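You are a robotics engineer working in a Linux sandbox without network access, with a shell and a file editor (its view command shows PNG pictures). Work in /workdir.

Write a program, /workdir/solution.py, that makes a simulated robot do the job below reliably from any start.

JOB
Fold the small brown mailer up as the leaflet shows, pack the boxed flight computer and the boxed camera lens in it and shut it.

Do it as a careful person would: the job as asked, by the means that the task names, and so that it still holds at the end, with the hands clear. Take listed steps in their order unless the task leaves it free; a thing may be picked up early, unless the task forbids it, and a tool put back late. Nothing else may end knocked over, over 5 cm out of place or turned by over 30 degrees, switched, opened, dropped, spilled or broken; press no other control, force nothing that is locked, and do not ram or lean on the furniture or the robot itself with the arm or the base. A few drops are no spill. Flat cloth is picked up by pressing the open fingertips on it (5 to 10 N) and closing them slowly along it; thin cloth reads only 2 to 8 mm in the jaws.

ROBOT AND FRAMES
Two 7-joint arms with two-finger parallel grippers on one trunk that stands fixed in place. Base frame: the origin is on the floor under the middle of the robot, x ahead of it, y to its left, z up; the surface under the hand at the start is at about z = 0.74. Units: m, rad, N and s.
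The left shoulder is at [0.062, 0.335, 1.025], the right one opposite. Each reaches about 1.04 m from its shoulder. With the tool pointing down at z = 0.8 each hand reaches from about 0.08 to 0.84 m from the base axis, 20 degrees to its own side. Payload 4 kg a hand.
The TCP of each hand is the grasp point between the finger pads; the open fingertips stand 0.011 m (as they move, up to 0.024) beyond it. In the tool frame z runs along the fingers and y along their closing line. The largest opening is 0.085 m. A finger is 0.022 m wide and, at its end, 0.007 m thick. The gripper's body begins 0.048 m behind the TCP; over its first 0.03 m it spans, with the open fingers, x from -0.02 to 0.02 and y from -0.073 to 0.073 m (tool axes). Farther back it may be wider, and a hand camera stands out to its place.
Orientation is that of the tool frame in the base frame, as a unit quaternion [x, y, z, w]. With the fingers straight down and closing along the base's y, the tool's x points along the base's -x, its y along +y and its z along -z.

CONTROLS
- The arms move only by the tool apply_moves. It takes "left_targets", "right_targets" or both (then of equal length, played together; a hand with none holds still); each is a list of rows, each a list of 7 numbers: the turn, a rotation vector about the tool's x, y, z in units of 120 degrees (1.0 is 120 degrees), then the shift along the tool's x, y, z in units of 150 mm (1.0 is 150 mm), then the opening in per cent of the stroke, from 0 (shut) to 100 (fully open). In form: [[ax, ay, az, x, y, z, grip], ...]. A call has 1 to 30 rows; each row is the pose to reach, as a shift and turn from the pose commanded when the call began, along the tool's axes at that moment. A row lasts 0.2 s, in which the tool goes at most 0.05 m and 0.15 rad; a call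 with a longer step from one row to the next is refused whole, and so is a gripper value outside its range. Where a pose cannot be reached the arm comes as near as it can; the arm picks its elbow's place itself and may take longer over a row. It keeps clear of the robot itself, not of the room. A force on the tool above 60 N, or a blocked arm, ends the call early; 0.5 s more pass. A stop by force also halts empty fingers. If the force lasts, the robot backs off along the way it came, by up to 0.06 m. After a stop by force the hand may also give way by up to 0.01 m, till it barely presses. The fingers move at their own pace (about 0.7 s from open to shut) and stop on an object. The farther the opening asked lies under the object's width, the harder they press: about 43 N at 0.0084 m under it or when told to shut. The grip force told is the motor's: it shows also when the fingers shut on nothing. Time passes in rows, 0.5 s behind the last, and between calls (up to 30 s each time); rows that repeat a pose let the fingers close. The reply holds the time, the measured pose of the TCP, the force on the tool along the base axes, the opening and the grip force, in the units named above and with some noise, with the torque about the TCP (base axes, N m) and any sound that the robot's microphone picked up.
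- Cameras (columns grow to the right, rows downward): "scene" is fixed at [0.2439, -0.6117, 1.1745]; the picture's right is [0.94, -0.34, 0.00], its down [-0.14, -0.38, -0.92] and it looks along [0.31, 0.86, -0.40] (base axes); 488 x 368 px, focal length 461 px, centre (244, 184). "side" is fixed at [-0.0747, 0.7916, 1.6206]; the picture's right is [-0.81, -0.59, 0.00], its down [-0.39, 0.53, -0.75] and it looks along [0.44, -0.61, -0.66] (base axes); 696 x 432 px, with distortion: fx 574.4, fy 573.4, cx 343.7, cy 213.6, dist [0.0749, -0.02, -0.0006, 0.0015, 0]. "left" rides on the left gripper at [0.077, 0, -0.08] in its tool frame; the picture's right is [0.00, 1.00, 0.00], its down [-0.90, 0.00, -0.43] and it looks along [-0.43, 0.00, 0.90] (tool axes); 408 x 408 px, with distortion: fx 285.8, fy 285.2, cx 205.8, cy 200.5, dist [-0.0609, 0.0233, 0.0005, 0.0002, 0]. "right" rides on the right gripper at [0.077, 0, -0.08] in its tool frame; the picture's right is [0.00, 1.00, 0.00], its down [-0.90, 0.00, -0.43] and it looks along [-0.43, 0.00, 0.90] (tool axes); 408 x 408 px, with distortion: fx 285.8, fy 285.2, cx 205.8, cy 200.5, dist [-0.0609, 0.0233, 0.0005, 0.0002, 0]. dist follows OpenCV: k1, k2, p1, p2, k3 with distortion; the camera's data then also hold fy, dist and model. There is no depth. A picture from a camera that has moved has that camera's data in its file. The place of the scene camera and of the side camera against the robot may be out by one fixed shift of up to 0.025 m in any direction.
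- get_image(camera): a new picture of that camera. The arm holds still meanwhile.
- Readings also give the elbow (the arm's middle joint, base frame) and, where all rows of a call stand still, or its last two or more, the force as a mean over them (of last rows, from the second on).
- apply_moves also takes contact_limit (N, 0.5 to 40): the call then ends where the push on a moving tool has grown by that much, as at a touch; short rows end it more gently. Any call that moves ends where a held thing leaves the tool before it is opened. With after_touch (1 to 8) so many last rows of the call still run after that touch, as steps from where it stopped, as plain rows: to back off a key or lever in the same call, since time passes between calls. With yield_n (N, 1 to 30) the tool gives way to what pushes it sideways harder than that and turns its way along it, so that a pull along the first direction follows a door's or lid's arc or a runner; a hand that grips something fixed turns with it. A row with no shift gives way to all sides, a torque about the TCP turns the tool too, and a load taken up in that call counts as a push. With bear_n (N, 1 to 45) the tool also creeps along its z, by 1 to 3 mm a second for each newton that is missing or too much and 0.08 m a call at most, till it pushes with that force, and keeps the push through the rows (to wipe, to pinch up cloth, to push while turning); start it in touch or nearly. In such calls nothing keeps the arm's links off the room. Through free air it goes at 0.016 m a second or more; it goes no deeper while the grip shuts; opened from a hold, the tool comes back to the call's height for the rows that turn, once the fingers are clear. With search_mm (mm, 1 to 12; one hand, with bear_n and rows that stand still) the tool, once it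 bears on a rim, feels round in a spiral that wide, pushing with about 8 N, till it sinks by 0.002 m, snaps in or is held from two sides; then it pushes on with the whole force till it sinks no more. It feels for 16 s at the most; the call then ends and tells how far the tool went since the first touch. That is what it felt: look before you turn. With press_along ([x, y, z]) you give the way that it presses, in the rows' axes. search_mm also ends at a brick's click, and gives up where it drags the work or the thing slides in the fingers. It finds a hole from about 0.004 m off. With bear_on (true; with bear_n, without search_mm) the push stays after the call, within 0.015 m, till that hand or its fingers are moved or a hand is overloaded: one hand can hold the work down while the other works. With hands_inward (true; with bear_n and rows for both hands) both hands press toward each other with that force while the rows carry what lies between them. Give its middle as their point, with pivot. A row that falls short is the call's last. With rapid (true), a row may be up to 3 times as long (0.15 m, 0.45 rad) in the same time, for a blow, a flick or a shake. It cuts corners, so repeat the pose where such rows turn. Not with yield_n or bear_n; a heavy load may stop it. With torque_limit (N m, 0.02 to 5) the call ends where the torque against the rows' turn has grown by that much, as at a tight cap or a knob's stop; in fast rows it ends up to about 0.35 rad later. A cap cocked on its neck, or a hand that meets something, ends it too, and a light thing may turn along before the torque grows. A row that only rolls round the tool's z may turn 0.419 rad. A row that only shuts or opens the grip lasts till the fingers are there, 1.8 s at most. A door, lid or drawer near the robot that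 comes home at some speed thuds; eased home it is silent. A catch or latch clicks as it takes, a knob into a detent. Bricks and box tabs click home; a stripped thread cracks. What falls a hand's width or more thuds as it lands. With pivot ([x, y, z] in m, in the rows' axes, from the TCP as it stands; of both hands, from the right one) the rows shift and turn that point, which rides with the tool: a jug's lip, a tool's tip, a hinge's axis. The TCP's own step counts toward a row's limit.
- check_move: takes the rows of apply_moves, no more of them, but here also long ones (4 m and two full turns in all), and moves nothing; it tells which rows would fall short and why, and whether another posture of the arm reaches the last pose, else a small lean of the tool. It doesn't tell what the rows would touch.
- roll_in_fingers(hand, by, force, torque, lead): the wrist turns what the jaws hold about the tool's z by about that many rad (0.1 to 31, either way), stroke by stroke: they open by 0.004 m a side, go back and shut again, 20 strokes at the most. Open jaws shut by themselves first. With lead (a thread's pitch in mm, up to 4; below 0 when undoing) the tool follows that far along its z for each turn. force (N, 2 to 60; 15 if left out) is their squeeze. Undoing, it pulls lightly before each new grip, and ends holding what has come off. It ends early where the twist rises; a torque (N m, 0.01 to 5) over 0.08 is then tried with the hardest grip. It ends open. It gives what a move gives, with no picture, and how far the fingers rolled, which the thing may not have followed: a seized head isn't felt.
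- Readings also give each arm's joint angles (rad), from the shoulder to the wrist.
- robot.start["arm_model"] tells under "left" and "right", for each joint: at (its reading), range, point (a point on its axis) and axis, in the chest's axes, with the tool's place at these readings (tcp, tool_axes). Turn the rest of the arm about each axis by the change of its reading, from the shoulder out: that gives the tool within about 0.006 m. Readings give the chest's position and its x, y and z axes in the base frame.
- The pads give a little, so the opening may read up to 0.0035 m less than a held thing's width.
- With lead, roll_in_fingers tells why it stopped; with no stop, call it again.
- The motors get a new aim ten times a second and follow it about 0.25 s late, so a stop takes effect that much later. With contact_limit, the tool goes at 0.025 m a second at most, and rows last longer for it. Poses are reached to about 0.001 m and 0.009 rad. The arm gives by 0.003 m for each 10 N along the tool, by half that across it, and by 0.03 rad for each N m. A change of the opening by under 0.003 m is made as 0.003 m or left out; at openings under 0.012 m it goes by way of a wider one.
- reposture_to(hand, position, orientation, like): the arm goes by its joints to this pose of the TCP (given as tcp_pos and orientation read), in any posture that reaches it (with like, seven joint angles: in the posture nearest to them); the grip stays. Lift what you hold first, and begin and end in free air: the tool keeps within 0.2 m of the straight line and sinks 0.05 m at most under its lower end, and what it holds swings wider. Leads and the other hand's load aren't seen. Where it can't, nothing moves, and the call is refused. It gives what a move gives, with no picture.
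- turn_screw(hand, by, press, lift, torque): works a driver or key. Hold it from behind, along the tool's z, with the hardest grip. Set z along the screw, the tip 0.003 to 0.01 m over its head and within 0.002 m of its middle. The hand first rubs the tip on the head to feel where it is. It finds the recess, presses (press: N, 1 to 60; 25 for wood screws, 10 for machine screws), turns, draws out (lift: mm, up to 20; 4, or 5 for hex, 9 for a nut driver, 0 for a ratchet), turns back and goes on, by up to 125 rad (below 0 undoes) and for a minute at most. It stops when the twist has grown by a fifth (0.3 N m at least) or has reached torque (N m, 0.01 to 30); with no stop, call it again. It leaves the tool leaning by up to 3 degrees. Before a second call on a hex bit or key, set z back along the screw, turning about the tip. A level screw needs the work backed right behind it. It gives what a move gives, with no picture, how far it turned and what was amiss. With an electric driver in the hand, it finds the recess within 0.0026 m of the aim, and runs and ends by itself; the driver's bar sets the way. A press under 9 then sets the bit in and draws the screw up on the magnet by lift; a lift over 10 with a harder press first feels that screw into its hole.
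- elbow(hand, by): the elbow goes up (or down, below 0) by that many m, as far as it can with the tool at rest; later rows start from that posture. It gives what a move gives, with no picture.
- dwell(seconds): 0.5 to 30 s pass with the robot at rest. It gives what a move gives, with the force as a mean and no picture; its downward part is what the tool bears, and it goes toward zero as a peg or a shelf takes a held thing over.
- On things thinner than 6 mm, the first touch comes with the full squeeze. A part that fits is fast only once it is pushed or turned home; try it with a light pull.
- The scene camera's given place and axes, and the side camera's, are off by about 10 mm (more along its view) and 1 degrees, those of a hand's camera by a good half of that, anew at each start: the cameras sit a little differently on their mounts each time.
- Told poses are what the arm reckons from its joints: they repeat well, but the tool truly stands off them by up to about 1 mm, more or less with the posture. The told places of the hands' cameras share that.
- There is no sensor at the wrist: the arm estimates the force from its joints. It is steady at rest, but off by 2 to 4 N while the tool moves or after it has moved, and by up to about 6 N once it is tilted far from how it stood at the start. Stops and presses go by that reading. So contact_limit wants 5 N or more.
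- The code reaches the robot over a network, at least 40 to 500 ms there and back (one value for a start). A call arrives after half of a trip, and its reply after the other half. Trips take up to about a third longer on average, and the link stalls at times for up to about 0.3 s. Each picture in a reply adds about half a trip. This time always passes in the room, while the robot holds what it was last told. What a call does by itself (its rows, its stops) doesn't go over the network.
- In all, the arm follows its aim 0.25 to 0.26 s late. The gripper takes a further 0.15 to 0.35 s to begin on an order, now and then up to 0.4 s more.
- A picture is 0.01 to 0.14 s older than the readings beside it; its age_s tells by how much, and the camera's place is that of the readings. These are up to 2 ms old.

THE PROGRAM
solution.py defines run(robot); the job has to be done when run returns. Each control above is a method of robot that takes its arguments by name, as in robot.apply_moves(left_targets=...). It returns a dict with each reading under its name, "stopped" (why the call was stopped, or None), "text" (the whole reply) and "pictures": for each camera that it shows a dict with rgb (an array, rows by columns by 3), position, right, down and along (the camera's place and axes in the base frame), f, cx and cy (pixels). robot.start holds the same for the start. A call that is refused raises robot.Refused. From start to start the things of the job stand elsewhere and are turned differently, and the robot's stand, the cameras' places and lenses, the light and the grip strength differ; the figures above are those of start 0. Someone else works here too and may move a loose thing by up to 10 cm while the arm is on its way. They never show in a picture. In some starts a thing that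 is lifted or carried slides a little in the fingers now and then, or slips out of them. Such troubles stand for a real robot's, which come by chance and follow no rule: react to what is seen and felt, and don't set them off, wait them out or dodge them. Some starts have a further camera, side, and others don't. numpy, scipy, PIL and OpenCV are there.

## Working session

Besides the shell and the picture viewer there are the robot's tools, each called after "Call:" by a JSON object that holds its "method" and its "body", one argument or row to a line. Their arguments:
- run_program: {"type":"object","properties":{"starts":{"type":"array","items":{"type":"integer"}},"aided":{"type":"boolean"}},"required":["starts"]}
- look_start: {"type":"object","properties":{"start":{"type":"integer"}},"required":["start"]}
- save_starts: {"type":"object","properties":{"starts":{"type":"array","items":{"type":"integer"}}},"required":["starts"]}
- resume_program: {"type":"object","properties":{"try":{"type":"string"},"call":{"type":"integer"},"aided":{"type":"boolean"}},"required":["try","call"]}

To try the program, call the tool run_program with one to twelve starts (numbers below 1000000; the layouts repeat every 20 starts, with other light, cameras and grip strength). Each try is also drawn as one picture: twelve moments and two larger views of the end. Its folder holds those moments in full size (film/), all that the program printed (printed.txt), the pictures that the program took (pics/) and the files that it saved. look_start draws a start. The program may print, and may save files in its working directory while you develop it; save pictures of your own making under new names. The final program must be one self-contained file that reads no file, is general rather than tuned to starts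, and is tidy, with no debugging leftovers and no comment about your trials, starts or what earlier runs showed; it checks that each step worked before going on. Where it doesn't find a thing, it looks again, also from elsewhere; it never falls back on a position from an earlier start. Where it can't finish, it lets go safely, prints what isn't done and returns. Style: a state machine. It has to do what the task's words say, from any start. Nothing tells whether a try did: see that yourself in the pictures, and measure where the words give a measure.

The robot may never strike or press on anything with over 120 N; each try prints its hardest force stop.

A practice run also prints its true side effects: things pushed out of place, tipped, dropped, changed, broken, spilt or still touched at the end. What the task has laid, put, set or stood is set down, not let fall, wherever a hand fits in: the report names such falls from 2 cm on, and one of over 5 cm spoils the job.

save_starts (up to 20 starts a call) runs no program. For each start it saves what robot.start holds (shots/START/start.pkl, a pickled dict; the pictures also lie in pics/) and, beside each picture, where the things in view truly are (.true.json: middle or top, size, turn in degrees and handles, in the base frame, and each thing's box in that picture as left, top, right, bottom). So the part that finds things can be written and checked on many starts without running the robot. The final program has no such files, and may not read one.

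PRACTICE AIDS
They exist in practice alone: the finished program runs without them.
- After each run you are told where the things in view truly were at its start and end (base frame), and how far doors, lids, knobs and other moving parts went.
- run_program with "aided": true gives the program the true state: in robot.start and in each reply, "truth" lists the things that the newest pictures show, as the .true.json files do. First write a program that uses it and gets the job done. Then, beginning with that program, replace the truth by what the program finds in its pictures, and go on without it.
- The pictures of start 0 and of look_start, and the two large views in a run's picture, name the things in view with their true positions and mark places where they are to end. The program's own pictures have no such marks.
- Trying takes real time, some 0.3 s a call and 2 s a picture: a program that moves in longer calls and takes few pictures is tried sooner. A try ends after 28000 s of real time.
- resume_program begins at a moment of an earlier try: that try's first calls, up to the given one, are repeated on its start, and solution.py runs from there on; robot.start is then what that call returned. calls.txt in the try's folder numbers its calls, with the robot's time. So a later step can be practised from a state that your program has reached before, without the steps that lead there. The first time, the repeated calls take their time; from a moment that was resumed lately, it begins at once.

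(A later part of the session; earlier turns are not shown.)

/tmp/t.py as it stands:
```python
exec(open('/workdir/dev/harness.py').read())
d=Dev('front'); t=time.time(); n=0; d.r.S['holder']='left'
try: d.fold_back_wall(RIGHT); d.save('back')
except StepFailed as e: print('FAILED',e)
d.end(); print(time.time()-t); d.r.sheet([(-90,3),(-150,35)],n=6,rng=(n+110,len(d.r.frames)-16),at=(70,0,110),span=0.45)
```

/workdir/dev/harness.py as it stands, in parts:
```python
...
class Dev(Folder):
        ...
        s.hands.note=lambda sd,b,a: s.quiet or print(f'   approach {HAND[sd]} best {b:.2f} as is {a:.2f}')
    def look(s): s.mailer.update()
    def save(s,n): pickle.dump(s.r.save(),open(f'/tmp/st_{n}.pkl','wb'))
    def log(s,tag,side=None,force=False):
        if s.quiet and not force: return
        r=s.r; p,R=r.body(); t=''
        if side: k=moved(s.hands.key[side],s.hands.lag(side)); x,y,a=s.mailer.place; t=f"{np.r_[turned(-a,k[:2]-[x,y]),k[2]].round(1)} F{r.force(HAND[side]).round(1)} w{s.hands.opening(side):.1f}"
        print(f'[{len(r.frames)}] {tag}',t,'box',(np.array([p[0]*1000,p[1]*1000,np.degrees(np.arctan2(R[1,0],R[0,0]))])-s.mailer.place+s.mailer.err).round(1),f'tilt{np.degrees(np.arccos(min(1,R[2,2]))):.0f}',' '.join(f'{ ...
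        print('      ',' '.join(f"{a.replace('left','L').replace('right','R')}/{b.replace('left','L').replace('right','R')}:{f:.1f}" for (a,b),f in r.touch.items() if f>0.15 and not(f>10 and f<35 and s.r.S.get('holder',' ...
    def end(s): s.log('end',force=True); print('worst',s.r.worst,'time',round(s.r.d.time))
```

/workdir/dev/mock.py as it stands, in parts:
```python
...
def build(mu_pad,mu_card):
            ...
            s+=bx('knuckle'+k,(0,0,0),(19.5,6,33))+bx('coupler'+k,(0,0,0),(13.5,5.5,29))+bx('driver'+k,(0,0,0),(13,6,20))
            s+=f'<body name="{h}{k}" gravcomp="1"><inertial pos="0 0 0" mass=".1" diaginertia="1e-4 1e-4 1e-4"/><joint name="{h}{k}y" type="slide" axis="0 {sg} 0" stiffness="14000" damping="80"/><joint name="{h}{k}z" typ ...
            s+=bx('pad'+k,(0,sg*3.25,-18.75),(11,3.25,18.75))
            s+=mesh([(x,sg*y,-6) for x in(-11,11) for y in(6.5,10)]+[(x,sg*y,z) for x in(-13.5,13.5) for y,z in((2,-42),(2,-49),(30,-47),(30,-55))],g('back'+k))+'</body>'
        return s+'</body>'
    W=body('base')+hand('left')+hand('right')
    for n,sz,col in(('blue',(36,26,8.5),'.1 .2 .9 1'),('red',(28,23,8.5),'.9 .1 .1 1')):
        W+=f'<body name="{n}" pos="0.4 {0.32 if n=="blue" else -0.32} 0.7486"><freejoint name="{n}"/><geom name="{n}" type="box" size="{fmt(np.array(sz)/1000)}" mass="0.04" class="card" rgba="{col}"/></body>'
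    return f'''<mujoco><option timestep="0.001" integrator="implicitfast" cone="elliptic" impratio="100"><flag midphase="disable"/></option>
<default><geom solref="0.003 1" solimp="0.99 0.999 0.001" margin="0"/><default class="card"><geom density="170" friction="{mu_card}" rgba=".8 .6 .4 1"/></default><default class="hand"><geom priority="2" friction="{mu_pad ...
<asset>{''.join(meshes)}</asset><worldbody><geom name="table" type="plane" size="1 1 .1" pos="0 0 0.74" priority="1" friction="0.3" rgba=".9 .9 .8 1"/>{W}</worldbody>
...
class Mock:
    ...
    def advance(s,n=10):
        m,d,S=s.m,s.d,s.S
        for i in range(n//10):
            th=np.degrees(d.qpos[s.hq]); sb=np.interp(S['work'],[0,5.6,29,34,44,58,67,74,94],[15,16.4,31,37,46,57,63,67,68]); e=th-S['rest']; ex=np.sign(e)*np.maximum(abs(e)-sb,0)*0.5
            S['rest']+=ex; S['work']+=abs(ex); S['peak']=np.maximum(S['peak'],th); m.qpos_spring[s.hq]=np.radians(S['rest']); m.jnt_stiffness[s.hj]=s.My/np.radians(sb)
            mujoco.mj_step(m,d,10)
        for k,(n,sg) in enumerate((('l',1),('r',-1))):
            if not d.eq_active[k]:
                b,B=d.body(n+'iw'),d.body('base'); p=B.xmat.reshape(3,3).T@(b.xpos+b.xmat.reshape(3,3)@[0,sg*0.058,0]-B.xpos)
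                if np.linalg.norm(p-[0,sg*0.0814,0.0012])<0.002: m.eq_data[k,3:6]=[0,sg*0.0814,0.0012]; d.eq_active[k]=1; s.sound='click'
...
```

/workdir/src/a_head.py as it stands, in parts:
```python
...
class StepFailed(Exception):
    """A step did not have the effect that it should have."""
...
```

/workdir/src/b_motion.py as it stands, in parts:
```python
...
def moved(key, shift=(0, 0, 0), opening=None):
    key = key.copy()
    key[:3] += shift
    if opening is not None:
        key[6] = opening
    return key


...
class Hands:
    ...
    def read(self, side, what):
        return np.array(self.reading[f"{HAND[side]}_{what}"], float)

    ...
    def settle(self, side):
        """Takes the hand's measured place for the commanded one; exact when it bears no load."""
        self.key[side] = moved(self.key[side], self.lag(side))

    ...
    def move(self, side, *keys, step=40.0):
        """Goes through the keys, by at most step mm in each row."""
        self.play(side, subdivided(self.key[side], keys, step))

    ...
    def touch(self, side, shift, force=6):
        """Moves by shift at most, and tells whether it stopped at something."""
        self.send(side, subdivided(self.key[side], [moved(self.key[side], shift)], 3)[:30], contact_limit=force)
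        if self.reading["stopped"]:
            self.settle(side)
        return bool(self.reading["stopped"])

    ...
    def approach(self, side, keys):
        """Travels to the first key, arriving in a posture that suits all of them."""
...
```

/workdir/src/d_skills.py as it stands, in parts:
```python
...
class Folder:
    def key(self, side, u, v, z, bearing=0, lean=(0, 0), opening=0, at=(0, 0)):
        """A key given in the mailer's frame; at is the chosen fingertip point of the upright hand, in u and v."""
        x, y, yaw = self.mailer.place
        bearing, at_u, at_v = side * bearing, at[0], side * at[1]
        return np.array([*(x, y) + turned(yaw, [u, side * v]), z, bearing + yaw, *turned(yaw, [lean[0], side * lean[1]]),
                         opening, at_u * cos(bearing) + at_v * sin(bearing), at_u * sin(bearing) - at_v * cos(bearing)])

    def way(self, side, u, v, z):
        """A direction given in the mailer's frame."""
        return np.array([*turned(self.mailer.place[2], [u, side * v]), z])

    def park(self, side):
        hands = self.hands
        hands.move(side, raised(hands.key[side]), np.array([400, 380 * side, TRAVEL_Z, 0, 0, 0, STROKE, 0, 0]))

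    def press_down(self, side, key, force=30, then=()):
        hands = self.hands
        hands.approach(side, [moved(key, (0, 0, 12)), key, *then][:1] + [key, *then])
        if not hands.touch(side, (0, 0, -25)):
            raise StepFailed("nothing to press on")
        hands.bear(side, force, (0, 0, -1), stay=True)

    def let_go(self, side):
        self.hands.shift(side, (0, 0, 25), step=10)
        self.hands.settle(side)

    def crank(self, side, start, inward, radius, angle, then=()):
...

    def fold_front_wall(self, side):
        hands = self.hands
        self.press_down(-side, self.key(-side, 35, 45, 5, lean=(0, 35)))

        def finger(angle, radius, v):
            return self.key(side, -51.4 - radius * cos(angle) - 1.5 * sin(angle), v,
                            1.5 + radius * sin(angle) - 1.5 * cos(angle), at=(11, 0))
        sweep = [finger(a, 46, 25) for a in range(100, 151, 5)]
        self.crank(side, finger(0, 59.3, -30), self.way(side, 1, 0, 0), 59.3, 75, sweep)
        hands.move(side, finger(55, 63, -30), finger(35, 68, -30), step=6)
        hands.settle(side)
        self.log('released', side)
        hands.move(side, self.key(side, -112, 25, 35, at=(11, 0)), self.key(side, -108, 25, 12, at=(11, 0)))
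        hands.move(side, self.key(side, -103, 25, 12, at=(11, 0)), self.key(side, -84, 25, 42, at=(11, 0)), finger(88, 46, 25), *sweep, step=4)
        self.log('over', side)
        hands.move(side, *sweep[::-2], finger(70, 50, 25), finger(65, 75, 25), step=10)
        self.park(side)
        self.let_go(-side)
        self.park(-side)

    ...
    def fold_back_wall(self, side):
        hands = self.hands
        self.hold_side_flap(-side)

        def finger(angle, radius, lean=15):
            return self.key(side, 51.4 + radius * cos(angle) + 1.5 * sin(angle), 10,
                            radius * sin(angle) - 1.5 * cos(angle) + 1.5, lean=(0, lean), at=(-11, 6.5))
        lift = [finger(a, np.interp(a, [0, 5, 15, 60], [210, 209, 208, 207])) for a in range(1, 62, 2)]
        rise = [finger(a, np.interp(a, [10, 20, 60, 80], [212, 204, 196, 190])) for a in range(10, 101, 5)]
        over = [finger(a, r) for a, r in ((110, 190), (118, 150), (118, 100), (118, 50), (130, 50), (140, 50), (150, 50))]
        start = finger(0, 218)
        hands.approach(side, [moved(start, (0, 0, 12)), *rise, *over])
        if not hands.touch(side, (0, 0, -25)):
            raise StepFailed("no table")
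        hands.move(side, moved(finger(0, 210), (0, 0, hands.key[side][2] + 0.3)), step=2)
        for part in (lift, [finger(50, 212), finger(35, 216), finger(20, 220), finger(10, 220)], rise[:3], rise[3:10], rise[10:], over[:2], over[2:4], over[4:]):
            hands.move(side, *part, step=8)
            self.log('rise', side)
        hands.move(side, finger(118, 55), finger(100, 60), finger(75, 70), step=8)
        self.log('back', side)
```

View /tmp/a.png

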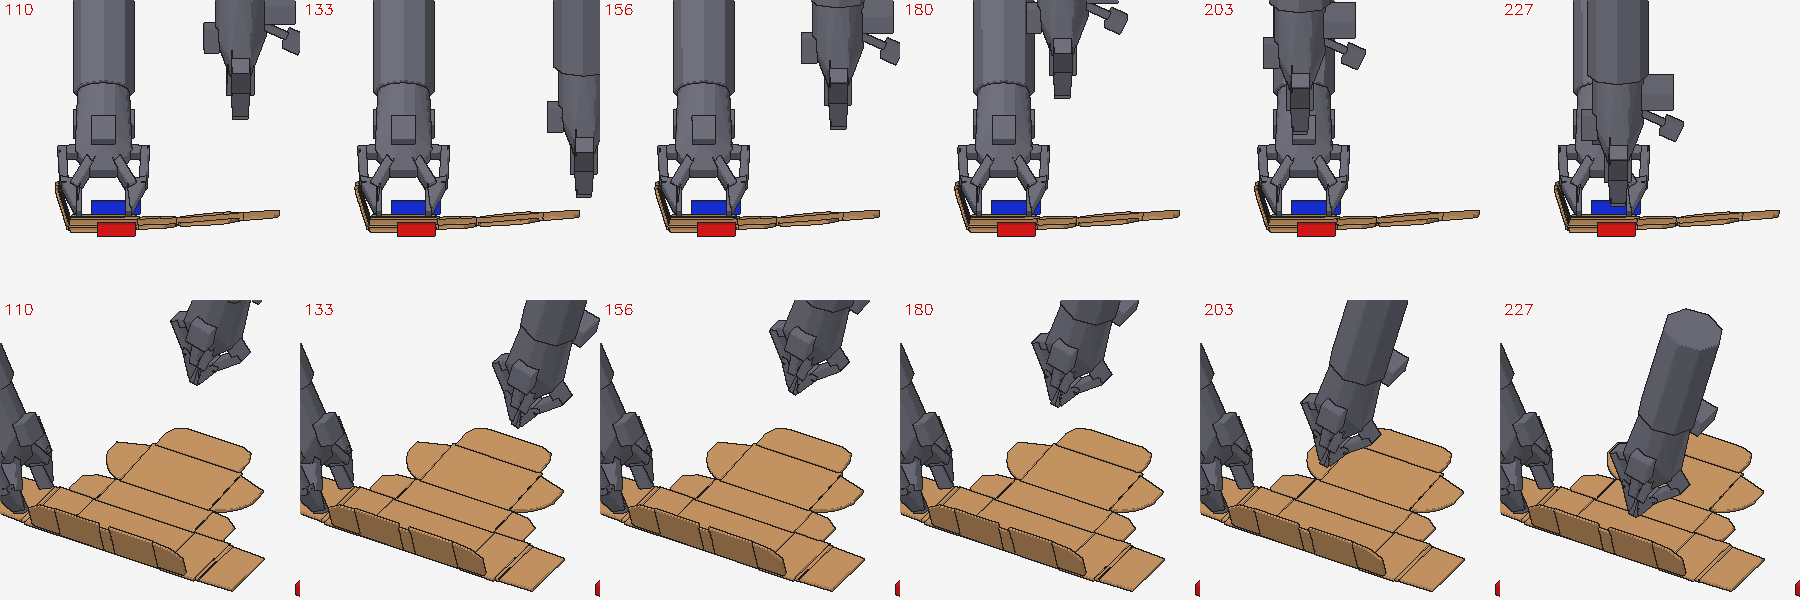

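```bash
cd /workdir; sed -i 's/timestep="0.001"/timestep="0.002" iterations="30" tolerance="1e-7" ls_iterations="15"/; s/solref="0.003 1"/solref="0.004 1"/; s/mujoco.mj_step(m,d,10)/mujoco.mj_step(m,d,5)/' dev/mock.py; python3 - <<'E'
s=open('src/d_skills.py').read()
a=s.index("        lift = [finger(a, np.interp"); 
s=s[:a]+'''        lift = [finger(a, np.interp(a, [0, 5, 15, 35], [210, 209, 207.5, 205.5])) for a in range(1, 36, 2)]
        rise = [moved(finger(a, 208), (0, 0, -np.interp(a, [0, 30, 50, 80], [6, 10, 12, 22]))) for a in range(2, 101, 4)]
        over = [finger(a, r) for a, r in ((110, 185), (118, 150), (118, 100), (118, 50), (130, 50), (140, 50), (150, 50))]
        start = finger(0, 218)
        hands.approach(side, [moved(start, (0, 0, 12)), *rise, *over])
        if not hands.touch(side, (0, 0, -25)):
            raise StepFailed("no table")
        hands.move(side, moved(finger(0, 210), (0, 0, hands.key[side][2] + 0.3)), step=2)
        for part in (lift, [finger(25, 214), finger(12, 218), finger(0.5, 218)], rise[:3], rise[3:10], rise[10:], over[:2], over[2:4], over[4:]):
            hands.move(side, *part, step=8)
            self.log('rise', side)
        hands.move(side, finger(118, 55), finger(100, 60), finger(75, 70), step=8)
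        self.log('back', side)
'''
open('src/d_skills.py','w').write(s)
E
python3 /tmp/t.py
```

```text
   approach left best 0.61 as is 0.61
FAILED the left hand was held up
[29] end  box [456.8 270.8 132. ] tilt5 fw72 
       L.padp/liw:37.6
worst {'left': (np.float64(0.61), array([ 0.3 ,  0.69,  0.28,  2.29, -1.37,  0.63, -0.35])), 'right': (np.float64(0.06), array([ 0.11, -0.03,  0.01,  1.87,  0.  ,  1.29, -0.1 ]))} time 6
2.0210087299346924Traceback (most recent call last):
  File "/tmp/t.py", line 5, in <module>
    d.end(); print(time.time()-t); d.r.sheet([(-90,3),(-150,35)],n=6,rng=(n+110,len(d.r.frames)-16),at=(70,0,110),span=0.45)
                                   ~~~~~~~~~^^^^^^^^^^^^^^^^^^^^^^^^^^^^^^^^^^^^^^^^^^^^^^^^^^^^^^^^^^^^^^^^^^^^^^^^^^^^^^^^
  File "/workdir/dev/mock.py", line 171, in sheet
    ims=[s.draw(s.frames[i],c,az,el,span,min(400,1800//len(idx))) for i in idx]
                ~~~~~~~~^^^
IndexError: list index out of range
```

View /tmp/a.png

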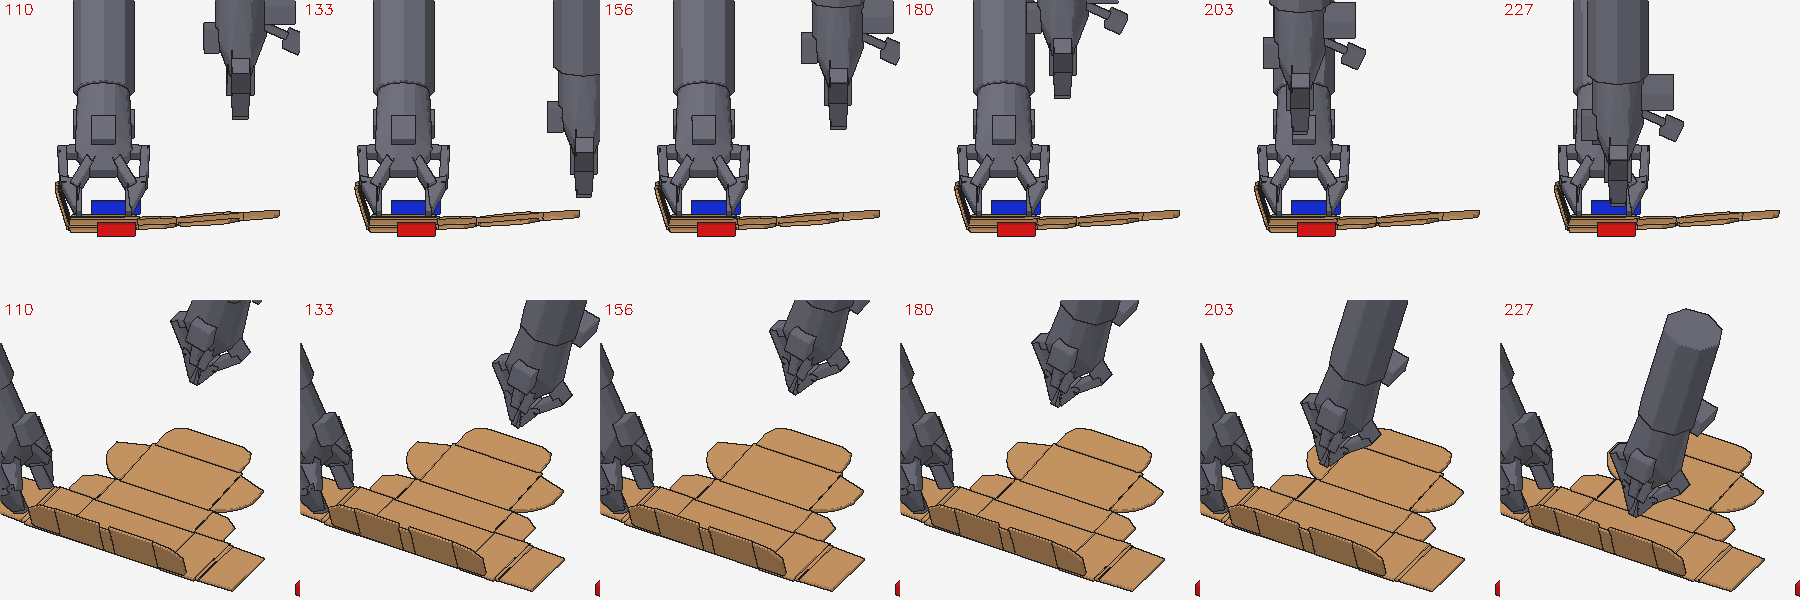

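```bash
cd /workdir; sed -i 's/timestep="0.002" iterations="30" tolerance="1e-7" ls_iterations="15"/timestep="0.001" tolerance="1e-7"/; s/impratio="100"/impratio="40"/; s/solref="0.004 1"/solref="0.003 1"/; s/mujoco.mj_step(m,d,5)/mujoco.mj_step(m,d,10)/' dev/mock.py; python3 /tmp/t.py
```

```text
   approach left best 0.61 as is 0.61
   approach right best 0.35 as is 0.35
[89] rise [220.6 -10.  118. ] F[0. 0. 0.] w-0.0 box [-3.   0.  -0.8] tilt0 fw72 l6 
       R.padp/table:7.2 R.padp/t:6.8 R.padn/t:4.0
[109] rise [269.4 -10.    1.7] F[0. 0. 0.] w0.0 box [-2.7 -0.2 -0.8] tilt0 fw72 l6 
       
[117] rise [256.6 -10.1  28.6] F[ 0.4 -0.3 -0.2] w0.0 box [-3.1 -0.2 -0.9] tilt0 fw72 bw3 l11 
       R.backp/t:5.3 R.backn/t:0.7
[133] rise [216.5 -10.  117.2] F[ 1.1  0.  -0.5] w-0.0 box [-3.6 -0.2 -1.1] tilt0 fw72 bw19 l22 t5 
       R.backp/t:0.5 R.padn/t:1.1
[165] rise [ 24.2  -9.8 185.7] F[1.  0.9 0.8] w-0.1 box [-5.1 -0.3 -1.6] tilt0 fw72 bw57 l54 t5 
       R.padn/t:1.8 R.padp/t:1.3
[178] rise [-17.7 -10.  135. ] F[-0.  -0.   1.7] w-0.0 box [-5.1 -0.4 -1.6] tilt0 fw72 bw49 l90 t4 
       R.padp/t:1.4
[194] rise [ 27.2 -10.2  51. ] F[-7.3 -0.6 16.8] w-0.3 box [-4.9 -0.5 -1.5] tilt0 fw72 bw25 l137 
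       R.padp/t:2.0 l/R.padp:13.7 bw/llw:135.3 bw/rlw:135.3
[202] rise [ 7.3 -9.9 37.3] F[-5.5  0.5 33.7] w-0.7 box [-2.6 -0.7 -0.9] tilt0 fw52 bw55 l139 t-10 
       bw/llw:213.1 bw/rlw:213.1 l/R.padp:34.1 fw/t:2.7
[215] back [ 71.1 -10.   69.1] F[ 0.6 -1.   1.6] w-0.0 box [-2.7 -0.7 -0.9] tilt0 fw72 bw30 l99 
       fw/t:1.5 bw/llw:181.5 bw/rlw:181.5 l/R.padp:24.6
[215] end  box [-2.7 -0.7 -0.9] tilt0 fw72 bw30 l99 
       
worst {'left': (np.float64(0.61), array([ 0.29,  0.71,  0.27,  2.29, -1.41,  0.62, -0.3 ])), 'right': (np.float64(0.35), array([ 0.34,  0.95, -0.2 ,  0.47, -0.08,  1.62, -0.45]))} time 43
25.646259546279907
```

```bash
cd /workdir; python3 - <<'E'
s=open('src/d_skills.py').read()
a=s.index("    def fold_front_wall")
s=s[:a]+'''    def fold_end_flap(self, side, hinge, inward, length, most, lean=0):
        """Folds the front wall or the tuck, hinged at u = hinge, to the angle most and lets it spring back."""
        hands = self.hands

        def finger(out, z, v):
            return self.key(side, hinge - inward * out, v, z, lean=(0, lean), at=(11 * inward, 6.5))

        def behind(angle, radius, v):
            return finger(radius * cos(angle) + 1.5 * sin(angle), 1.5 + radius * sin(angle) - 1.5 * cos(angle), v)
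        near, far = -24, 28
        sweep = [behind(a, length - 13, far) for a in np.linspace(88, most, 12)]
        self.crank(side, behind(0, length, near), self.way(side, inward, 0, 0), length, 75, sweep)
        hands.move(side, behind(55, length + 4, near), behind(35, length + 9, near), step=6)
        hands.settle(side)
        self.log('released', side)
        hands.move(side, finger(length, 35, far), finger(length - 2, 11, far))
        hands.move(side, finger(0.87 * length, 11, far), finger(0.55 * length, 0.7 * length, far), *sweep, step=4)
        self.log('over', side)
        hands.move(side, *sweep[::-3], behind(50, length - 5, far), behind(45, length + 15, far), step=10)

    def crease_tuck(self, side):
        self.press_down(-side, self.key(-side, 150, 35, 5, bearing=90, lean=(0, 35)))
        self.fold_end_flap(side, 210.1, -1, 53.9, 114, lean=15)
        self.let_go(-side)

    def lift_lid(self, side):
        hands = self.hands
        self.press_down(-side, self.key(-side, -10, 45, 5, bearing=90, lean=(0, 35)))

        def finger(angle, radius):
            return self.key(side, 51.4 + radius * cos(angle), 10, radius * sin(angle), lean=(0, 15), at=(-11, 6.5))
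        arc = [finger(a, np.interp(a, [6, 15, 30, 50], [192, 184, 177, 175])) for a in range(6, 116, 5)]
        hands.approach(side, [finger(6, 200), *arc])
        for i in range(0, len(arc), 4):
            hands.move(side, *arc[i:i + 4], step=8)
            self.log('rise', side)
        hands.move(side, finger(90, 182), finger(75, 190), finger(55, 205), step=15)
        self.log('back', side)
        self.let_go(-side)

    def fold_front_wall(self, side):
        self.press_down(-side, self.key(-side, 35, 35, 5, bearing=90, lean=(0, 35)))
        self.fold_end_flap(side, -51.4, 1, 59.3, 153)
        self.park(side)
        self.let_go(-side)

    def hold_side_flap(self, side):
        self.press_down(side, self.key(side, 0, 162, 5, bearing=90, lean=(0, 25), opening=68))

    def fold_back_wall(self, side):
        hands = self.hands
        self.hold_side_flap(-side)

        def finger(angle, radius, below=0, v=-40):
            return self.key(side, 51.4 + radius * cos(angle) + 1.5 * sin(angle), v,
                            radius * sin(angle) - 1.5 * cos(angle) + 1.5 - below, lean=(0, 15), at=(-11, 6.5))
        rise = [finger(a, 158, np.interp(a, [40, 85], [32, 12])) for a in range(40, 91, 5)]
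        over = [finger(a, 145) for a in range(95, 141, 5)]
        down = [finger(125, 145), finger(116, 140), finger(112, 50, v=0)]
        press = [finger(a, 50, v=0) for a in range(117, 153, 5)]
        hands.approach(side, [*rise, *over, *down, *press])
        for part in (rise[:5], rise[5:], over, down, press):
            hands.move(side, *part, step=8)
            self.log('rise', side)
        hands.move(side, finger(118, 55), finger(100, 70), finger(85, 150), finger(70, 170), step=10)
        self.log('back', side)
'''
open('src/d_skills.py','w').write(s)
s=open('dev/harness.py').read()
s=s.replace("if f>0.15 and not(f>10 and f<35 and s.r.S.get('holder','#') in a+b)))","if f>0.15 and not(f>10 and f<35 and getattr(s,'holder','#')+'.pad' in a+b)))")
s=s.replace("    def look(s)","    def press_down(s,side,*a,**k): s.holder=HAND[side]; super().press_down(side,*a,**k)\n    def look(s)")
s=s.replace("        print('      ',' '.join(","        print('      ',' '.join(").replace("        if s.quiet and not force: return","        if (s.quiet or tag in('push','crank')) and not force: return")
s+='''
def go(state,steps,save=None,sheet=None,**kw):
    d=Dev(state,**kw); t=time.time()
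    try:
        for f in steps:
            d.look(); f(d)
        if save: d.save(save)
    except StepFailed as e: print('FAILED',e)
    d.end(); print(f'{time.time()-t:.0f}s real')
    return d
'''
open('dev/harness.py','w').write(s)
E
cat > /tmp/t.py <<'E'
exec(open('/workdir/dev/harness.py').read())
d=go(None,[lambda d:d.crease_tuck(RIGHT),lambda d:d.lift_lid(RIGHT),lambda d:d.fold_front_wall(RIGHT),lambda d:d.fold_back_wall(RIGHT)],'walls',x=0.42)
E
python3 /tmp/t.py
```

```text
   approach left best 0.01 as is 0.06
   approach right best 17.10 as is 67.54
   reposture right [ 0.38  1.15  1.45  0.03 -1.73  1.84 -0.56]
[133] released [260.9  24.1  33.3] F[0. 0. 0.] w-0.0 box [-1.7  0.9 -0.3] tilt0 t37 
       R.padp/table:7.2 R.padp/t:12.3 R.padn/t:5.9
[168] over [196.8 -28.3  45.4] F[ 6.  -1.2 21.6] w0.3 box [-13.3  13.4  -3.6] tilt0 t90 
       R.backp/t:28.0 R.padn/t:123.0 R.backn/t:123.0 R.padp/t:4.0
   approach left best 0.25 as is 0.33
   approach right best 0.31 as is 3.10
   reposture right [ 0.34  0.93 -0.13  0.49 -0.13  1.6  -0.49]
[245] rise [220.9 -10.   64.9] F[ 1.2  0.1 -0.1] w-0.0 box [-0.1  0.1 -0. ] tilt0 bw7 l8 t62 
       R.padn/t:38.4 R.backn/t:34.1 R.padp/t:0.2 R.backp/t:12.8
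[255] rise [184.6 -10.  115.3] F[ 1.7  0.  -0.3] w-0.0 box [-0.1  0.1 -0. ] tilt0 bw23 l13 t59 
       R.backp/t:1.2 R.padp/t:1.6
[265] rise [136.8 -10.  153.2] F[1.8 0.  0.6] w-0.0 box [-0.1  0.1 -0. ] tilt0 bw43 l14 t61 
       R.padp/t:1.9
[275] rise [ 79.2 -10.  173.2] F[1.4 0.  1.3] w-0.0 box [-0.1  0.  -0. ] tilt0 bw63 l14 t62 
       R.padp/t:1.9
[285] rise [ 18.3 -10.  172.3] F[0.9 0.1 1.7] w-0.0 box [-0.1  0.  -0. ] tilt0 bw83 l14 t62 
       R.padp/t:1.9
[291] rise [-10.9 -10.  163.8] F[ 1.6 -0.1  1.3] w-0.0 box [-0.1  0.  -0. ] tilt0 bw79 l27 t65 llw-3 
       R.padp/t:1.7 L.couplerp/llw:2.7
[307] back [169.  -10.  167.9] F[0. 0. 0.] w-0.0 box [-0.1  0.  -0. ] tilt0 bw37 l8 t45 
       R.padp/t:1.8
   approach left best 0.10 as is 0.23
   approach right best 0.16 as is 0.58
   reposture right [ 0.39  0.55 -1.07  1.49  0.49  1.39 -1.55]
[439] released [-106.5   24.1   36.4] F[0. 0. 0.] w-0.0 box [ 1.6 -0.1  0.2] tilt0 fw37 bw37 l8 t45 
       R.padp/table:3.5 R.padn/table:3.5 fw/R.padp:5.9 fw/R.padn:8.1
[489] over [-15.2 -27.9  32.3] F[-15.3   1.3  29.5] w0.0 box [ 1.6 -0.1  0.2] tilt0 fw140 bw37 l8 t45 lfe-14 rfe-14 
       fw/R.backn:5.1 fw/R.backp:2.8 fw/R.padp:16.1 fw/R.padn:16.6 base/lfe:194.9 base/rfe:194.9 lfe/low:18.1 rfe/row:18.1
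   approach left best 0.24 as is 0.29
   approach right best 0.12 as is 0.26
[590] rise [132.9  39.5 116.3] F[ 4.  -2.1  6.5] w0.0 box [-2.6  0.4 -0.7] tilt0 fw73 bw24 l38 t112 
       base/lfe:195.0 base/rfe:195.0 fw/R.padp:15.9 fw/R.padn:16.5 lfe/low:6.9 rfe/row:6.9 fw/R.backp:0.2 fw/R.backn:1.2 R.padp/t:11.1
[604] rise [ 53.1  40.2 148.7] F[0.8 0.5 4.4] w-0.1 box [-2.7  0.3 -0.8] tilt0 fw73 bw53 l45 t82 
       R.padp/t:6.8
[626] rise [-58.6  40.   96.4] F[0.5 0.  1.8] w-0.0 box [-2.9  0.1 -0.9] tilt0 fw73 bw83 l76 t66 
       R.padp/t:4.3 l/R.padp:2.7
[649] rise [34.   0.  48.5] F[-0.2  0.   0.2] w0.0 box [-3.1 -0.1 -0.9] tilt0 fw73 bw31 l45 t70 
       R.padp/t:5.5 R.palm/t:0.2
[659] rise [ 8.1 -0.1 27. ] F[ 0.6 -0.1  2.5] w0.0 box [-3.2 -0.1 -1. ] tilt0 fw73 bw24 l65 t67 
       R.palm/t:0.7 R.cam/t:2.6
[684] back [110.8  40.  160.6] F[-0.6 -0.1 -0.5] w0.0 box [-3.3 -0.1 -1. ] tilt0 fw73 bw26 l32 t54 
       R.palm/t:1.1 R.cam/t:2.9 R.knucklep/t:0.3 R.backp/t:0.4 R.padp/t:0.6
[684] end  box [-3.3 -0.1 -1. ] tilt0 fw73 bw26 l32 t54 
       
worst {'left': (np.float64(0.33), array([ 0.06,  0.81, -0.22,  2.15, -1.36,  0.46, -0.41])), 'right': (np.float64(16.86), array([ 0.38,  1.15,  1.48,  0.03, -1.76,  1.84, -0.56]))} time 137
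60s real
```

```bash
cd /workdir; ls; ls src dev runs; wc -l src/* dev/*.py
```

```text
dev
pics
runs
shots
solution.py
src
start0
summ.py
dev:
exp1.py
exp2.py
exp3.py
exp4.py
exp5.py
exp6.py
exp7.py
geo.py
harness.py
lib0.py
lib1.py
mock.py
ortho.py
show.py

runs:
002_start0
003_start6
004_start6
005_start6
006_start6
007_start6
008_start6
009_start6
010_start7
011_start6
012_start6
013_start6
014_start6

src:
a_head.py
b_motion.py
d_skills.py
   46 src/a_head.py
  196 src/b_motion.py
  113 src/d_skills.py
   19 dev/exp1.py
   29 dev/exp2.py
   31 dev/exp3.py
   27 dev/exp4.py
   28 dev/exp5.py
   43 dev/exp6.py
   34 dev/exp7.py
   18 dev/geo.py
   63 dev/harness.py
   59 dev/lib0.py
   94 dev/lib1.py
  174 dev/mock.py
   23 dev/ortho.py
   15 dev/show.py
 1012 total
```

```bash
cd /workdir; cat src/a_head.py src/b_motion.py
```

```text
"""Folds the mailer, packs the two boxed parts in it and shuts it.

Lengths are in mm and angles in degrees unless noted; heights count from the table top.
The mailer's frame has its origin in the middle of the floor panel, u toward the lid and v to
the left.  Motions are written for the left hand and mirrored for the right one.
"""
import cv2
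import numpy as np
from scipy.spatial.transform import Rotation

LEFT, RIGHT = 1, -1
HAND = {LEFT: "left", RIGHT: "right"}
TABLE_Z = 740.0
STROKE = 85.0
TRAVEL_Z = 260.0


class StepFailed(Exception):
    """A step did not have the effect that it should have."""


def sin(degrees):
    return np.sin(np.radians(degrees))


def cos(degrees):
    return np.cos(np.radians(degrees))


def wrap(degrees, period=360.0):
    return (degrees + period / 2) % period - period / 2


def turned(degrees, xy):
    """The plane vector(s) xy turned counter-clockwise."""
    return np.asarray(xy, float) @ np.array([[cos(degrees), sin(degrees)], [-sin(degrees), cos(degrees)]])


def rotation(vector_degrees):
    return cv2.Rodrigues(np.radians(np.asarray(vector_degrees, float)))[0]


def rotation_vector(matrix):
    return Rotation.from_matrix(matrix).as_rotvec()


# ---------------------------------------------------------------- arms and hands
#
# A "key" is a hand pose as nine numbers: x, y, z of a chosen point at the fingertips; the
# compass bearing of the hand's camera; the wrist's lean toward x and toward y; the opening;
# and the place of that chosen point along the tool's x and y.

def fingertip_reach(opening):
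    """How far the fingertips stand beyond the TCP."""
    return np.sqrt(57.5 ** 2 - (opening / 2 - 5.7) ** 2) - 33.2


def tool_pose(key):
    """TCP position (m) and tool axes of a key."""
    x, y, z, bearing, lean_x, lean_y, opening, at_x, at_y = key
    upright = np.array([[cos(bearing), sin(bearing), 0], [sin(bearing), -cos(bearing), 0], [0, 0, -1]])
    axes = rotation([-lean_y, lean_x, 0]) @ upright
    return ([x, y, z + TABLE_Z] - axes @ [at_x, at_y, fingertip_reach(opening)]) / 1000, axes


def moved(key, shift=(0, 0, 0), opening=None):
    key = key.copy()
    key[:3] += shift
    if opening is not None:
        key[6] = opening
    return key


def raised(key, height=TRAVEL_Z):
    return moved(key, (0, 0, max(0.0, height - key[2])))


def subdivided(start, keys, step, turn=0.12):
    """Keys from start on, no farther apart than step (mm) and turn (rad)."""
    out = []
    for key in keys:
        (p0, r0), (p1, r1) = tool_pose(start), tool_pose(key)
        swing = np.radians(np.linalg.norm(key[3:6] - start[3:6]))
        way = max(1000 * np.linalg.norm(p1 - p0), np.linalg.norm(key[:3] - start[:3]))
        n = int(max(1, np.ceil(way / step - 1e-6), np.ceil(swing / turn)))
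        out += [start + (key - start) * i / n for i in range(1, n + 1)]
        start = key
    return out


class Arm:
    """Kinematics of one arm, used to pick postures that keep its joints off their ends."""

    def __init__(self, model, chest, side):
        self.side = side
        self.at = np.array(model["at"])
        self.axes = np.array(model["axis"]) / np.linalg.norm(model["axis"], axis=1)[:, None]
        self.points = np.array(model["point"]) + chest
        self.low, self.high = np.array(model["range"]).T
        self.tcp = np.array(model["tcp"]) + chest
        self.tool = Rotation.from_matrix(np.array(model["tool_axes"]).T).as_matrix()

    def forward(self, q):
        """TCP, tool axes, joint points and joint axes for a batch of postures."""
        frame, origin = np.tile(np.eye(3), (len(q), 1, 1)), np.zeros((len(q), 3))
        points, axes = [], []
        for axis, point, angle in zip(self.axes, self.points, (q - self.at).T[:, :, None, None]):
            points.append(frame @ point + origin)
            axes.append(frame @ axis)
            k = np.cross(np.eye(3), axis)
            frame = frame @ (np.eye(3) + np.sin(angle) * k + (1 - np.cos(angle)) * k @ k)
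            origin = points[-1] - frame @ point
        return frame @ self.tcp + origin, frame @ self.tool, np.stack(points, 1), np.stack(axes, 1)

    def reach(self, q, key, rounds):
        """The postures q moved to the key by the least joint motion, and how awkward each is."""
        position, orientation = tool_pose(key)
        for _ in range(rounds):
            tcp, tool, points, axes = self.forward(q)
            miss = np.hstack([position - tcp, 0.3 * rotation_vector(orientation @ tool.transpose(0, 2, 1))])
            jacobian = np.concatenate([np.cross(axes, tcp[:, None] - points), 0.3 * axes], 2)
            normal = jacobian.transpose(0, 2, 1) @ jacobian + 1e-4 * np.eye(6)
            step = (jacobian @ np.linalg.solve(normal, miss[..., None]))[..., 0]
            q = np.clip(q + step / np.maximum(1, abs(step).max(1, keepdims=True) / 0.5), self.low, self.high)
        room = np.minimum(q - self.low, self.high - q)
        elbow = points[:, 3]
        cost = (np.exp(-room / 0.15).sum(1) * 3 + np.exp(-(q[:, 5] / 0.3) ** 2) + 0.1 * q[:, 2] ** 2
                + 8 * np.maximum(0, 0.17 - self.side * elbow[:, 1]) + 8 * np.maximum(0, 1.15 - elbow[:, 2]))
        return q, cost + 300 * np.maximum(0, np.linalg.norm(miss, axis=1) - 0.003)

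    def follow(self, q, start, keys):
        """The postures q at the end of the keys, and the worst awkwardness on the way."""
        worst = np.zeros(len(q))
        for key in subdivided(start, keys, 50, 0.2):
            q, cost = self.reach(q, key, 3)
            worst = np.maximum(worst, cost)
        return q, worst

    def best_posture(self, keys):
        """The posture at the first key from which the others are followed most easily."""
        seeds = np.array([[0.5, 0.5, swivel, 1.7, roll, bend, spin] for swivel in (-0.9, -0.45, 0, 0.45, 0.9)
                          for roll in (-1.5, 0, 1.5) for bend in (-0.8, 0.9) for spin in (-1.8, 0, 1.8)])
        q, cost = self.reach(seeds, keys[0], 20)
        worst = np.maximum(cost, self.follow(q, keys[0], keys[1:])[1])
        return q[worst.argmin()], worst.min()


class Hands:
    """Moves the hands through keys and keeps track of what they were last told."""

    def __init__(self, robot):
        self.robot = robot
        self.reading = robot.start
        chest = np.array(robot.start["chest position"])
        self.arm = {side: Arm(robot.start["arm_model"][name], chest, side) for side, name in HAND.items()}
        self.key = {side: self.measured_key(side) for side in HAND}

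    def read(self, side, what):
        return np.array(self.reading[f"{HAND[side]}_{what}"], float)

    def opening(self, side):
        return 1000 * float(self.read(side, "grip_width"))

    def measured_key(self, side):
        axes = Rotation.from_quat(self.read(side, "orientation")).as_matrix()
        wrist = -axes[:, 2]
        lean = wrist[:2] / max(np.linalg.norm(wrist[:2]), 1e-9) * np.degrees(np.arccos(np.clip(wrist[2], -1, 1)))
        camera = rotation([lean[1], -lean[0], 0]) @ axes[:, 0]
        bearing = wrap(np.degrees(np.arctan2(camera[1], camera[0])) + 40 * side) - 40 * side
        opening = np.clip(self.opening(side), 0, STROKE)
        tip = 1000 * self.read(side, "tcp_pos") + axes[:, 2] * fingertip_reach(opening) - [0, 0, TABLE_Z]
        return np.array([*tip, bearing, *lean, opening, 0, 0])

    def lag(self, side):
        """Where the hand is, less where it was sent."""
        return 1000 * (self.read(side, "tcp_pos") - tool_pose(self.key[side])[0])

    def settle(self, side):
        """Takes the hand's measured place for the commanded one; exact when it bears no load."""
        self.key[side] = moved(self.key[side], self.lag(side))

    def rows(self, side, keys):
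        p0, r0 = tool_pose(self.key[side])
        return [[*rotation_vector(r0.T @ r) / np.radians(120), *r0.T @ (p - p0) / 0.15, 100 * key[6] / STROKE]
                for key, (p, r) in zip(keys, map(tool_pose, keys))]

    def send(self, side, keys, **options):
        self.reading = self.robot.apply_moves(**{HAND[side] + "_targets": self.rows(side, keys)}, **options)
        self.key[side] = keys[-1]
        if "out of reach" in self.reading["text"] or (self.reading["stopped"] and "contact_limit" not in options):
            self.key[side] = moved(self.measured_key(side), opening=keys[-1][6])
            raise StepFailed(f"the {HAND[side]} hand was held up")

    def move(self, side, *keys, step=40.0):
        """Goes through the keys, by at most step mm in each row."""
        self.play(side, subdivided(self.key[side], keys, step))

    def play(self, side, rows):
        for first in range(0, len(rows), 30):
            self.send(side, rows[first:first + 30])

    def shift(self, side, shift, step=40.0):
        self.move(side, moved(self.key[side], shift), step=step)

    def set_opening(self, side, opening):
        self.send(side, [moved(self.key[side], opening=opening)] * 2)

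    def touch(self, side, shift, force=6):
        """Moves by shift at most, and tells whether it stopped at something."""
        self.send(side, subdivided(self.key[side], [moved(self.key[side], shift)], 3)[:30], contact_limit=force)
        if self.reading["stopped"]:
            self.settle(side)
        return bool(self.reading["stopped"])

    def bear(self, side, force, direction, rows=None, stay=False):
        """Pushes in a direction of the base frame, standing still or going through rows."""
        along = tool_pose(self.key[side])[1].T @ direction
        self.send(side, rows or [self.key[side]] * 4, bear_n=force, press_along=list(along), **({"bear_on": True} if stay else {}))
        self.settle(side)

    def approach(self, side, keys):
        """Travels to the first key, arriving in a posture that suits all of them."""
        arm, here = self.arm[side], self.key[side]
        above = raised(keys[0])
        way = [raised(here), above]
        posture, best = arm.best_posture([above, *keys])
        as_it_is = arm.follow(self.read(side, "joint angles")[None], here, [*way, *keys])[1][0]
        self.note(side, best, as_it_is)
        if as_it_is < best + 0.35:
            self.move(side, *way, keys[0])
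            return
        self.move(side, way[0])
        position, axes = tool_pose(above)
        self.reading = self.robot.reposture_to(hand=HAND[side], position=list(position), like=list(posture),
                                               orientation=list(Rotation.from_matrix(axes).as_quat()))
        self.key[side] = above
        self.move(side, above, keys[0])

    def note(self, *what):
        pass
```

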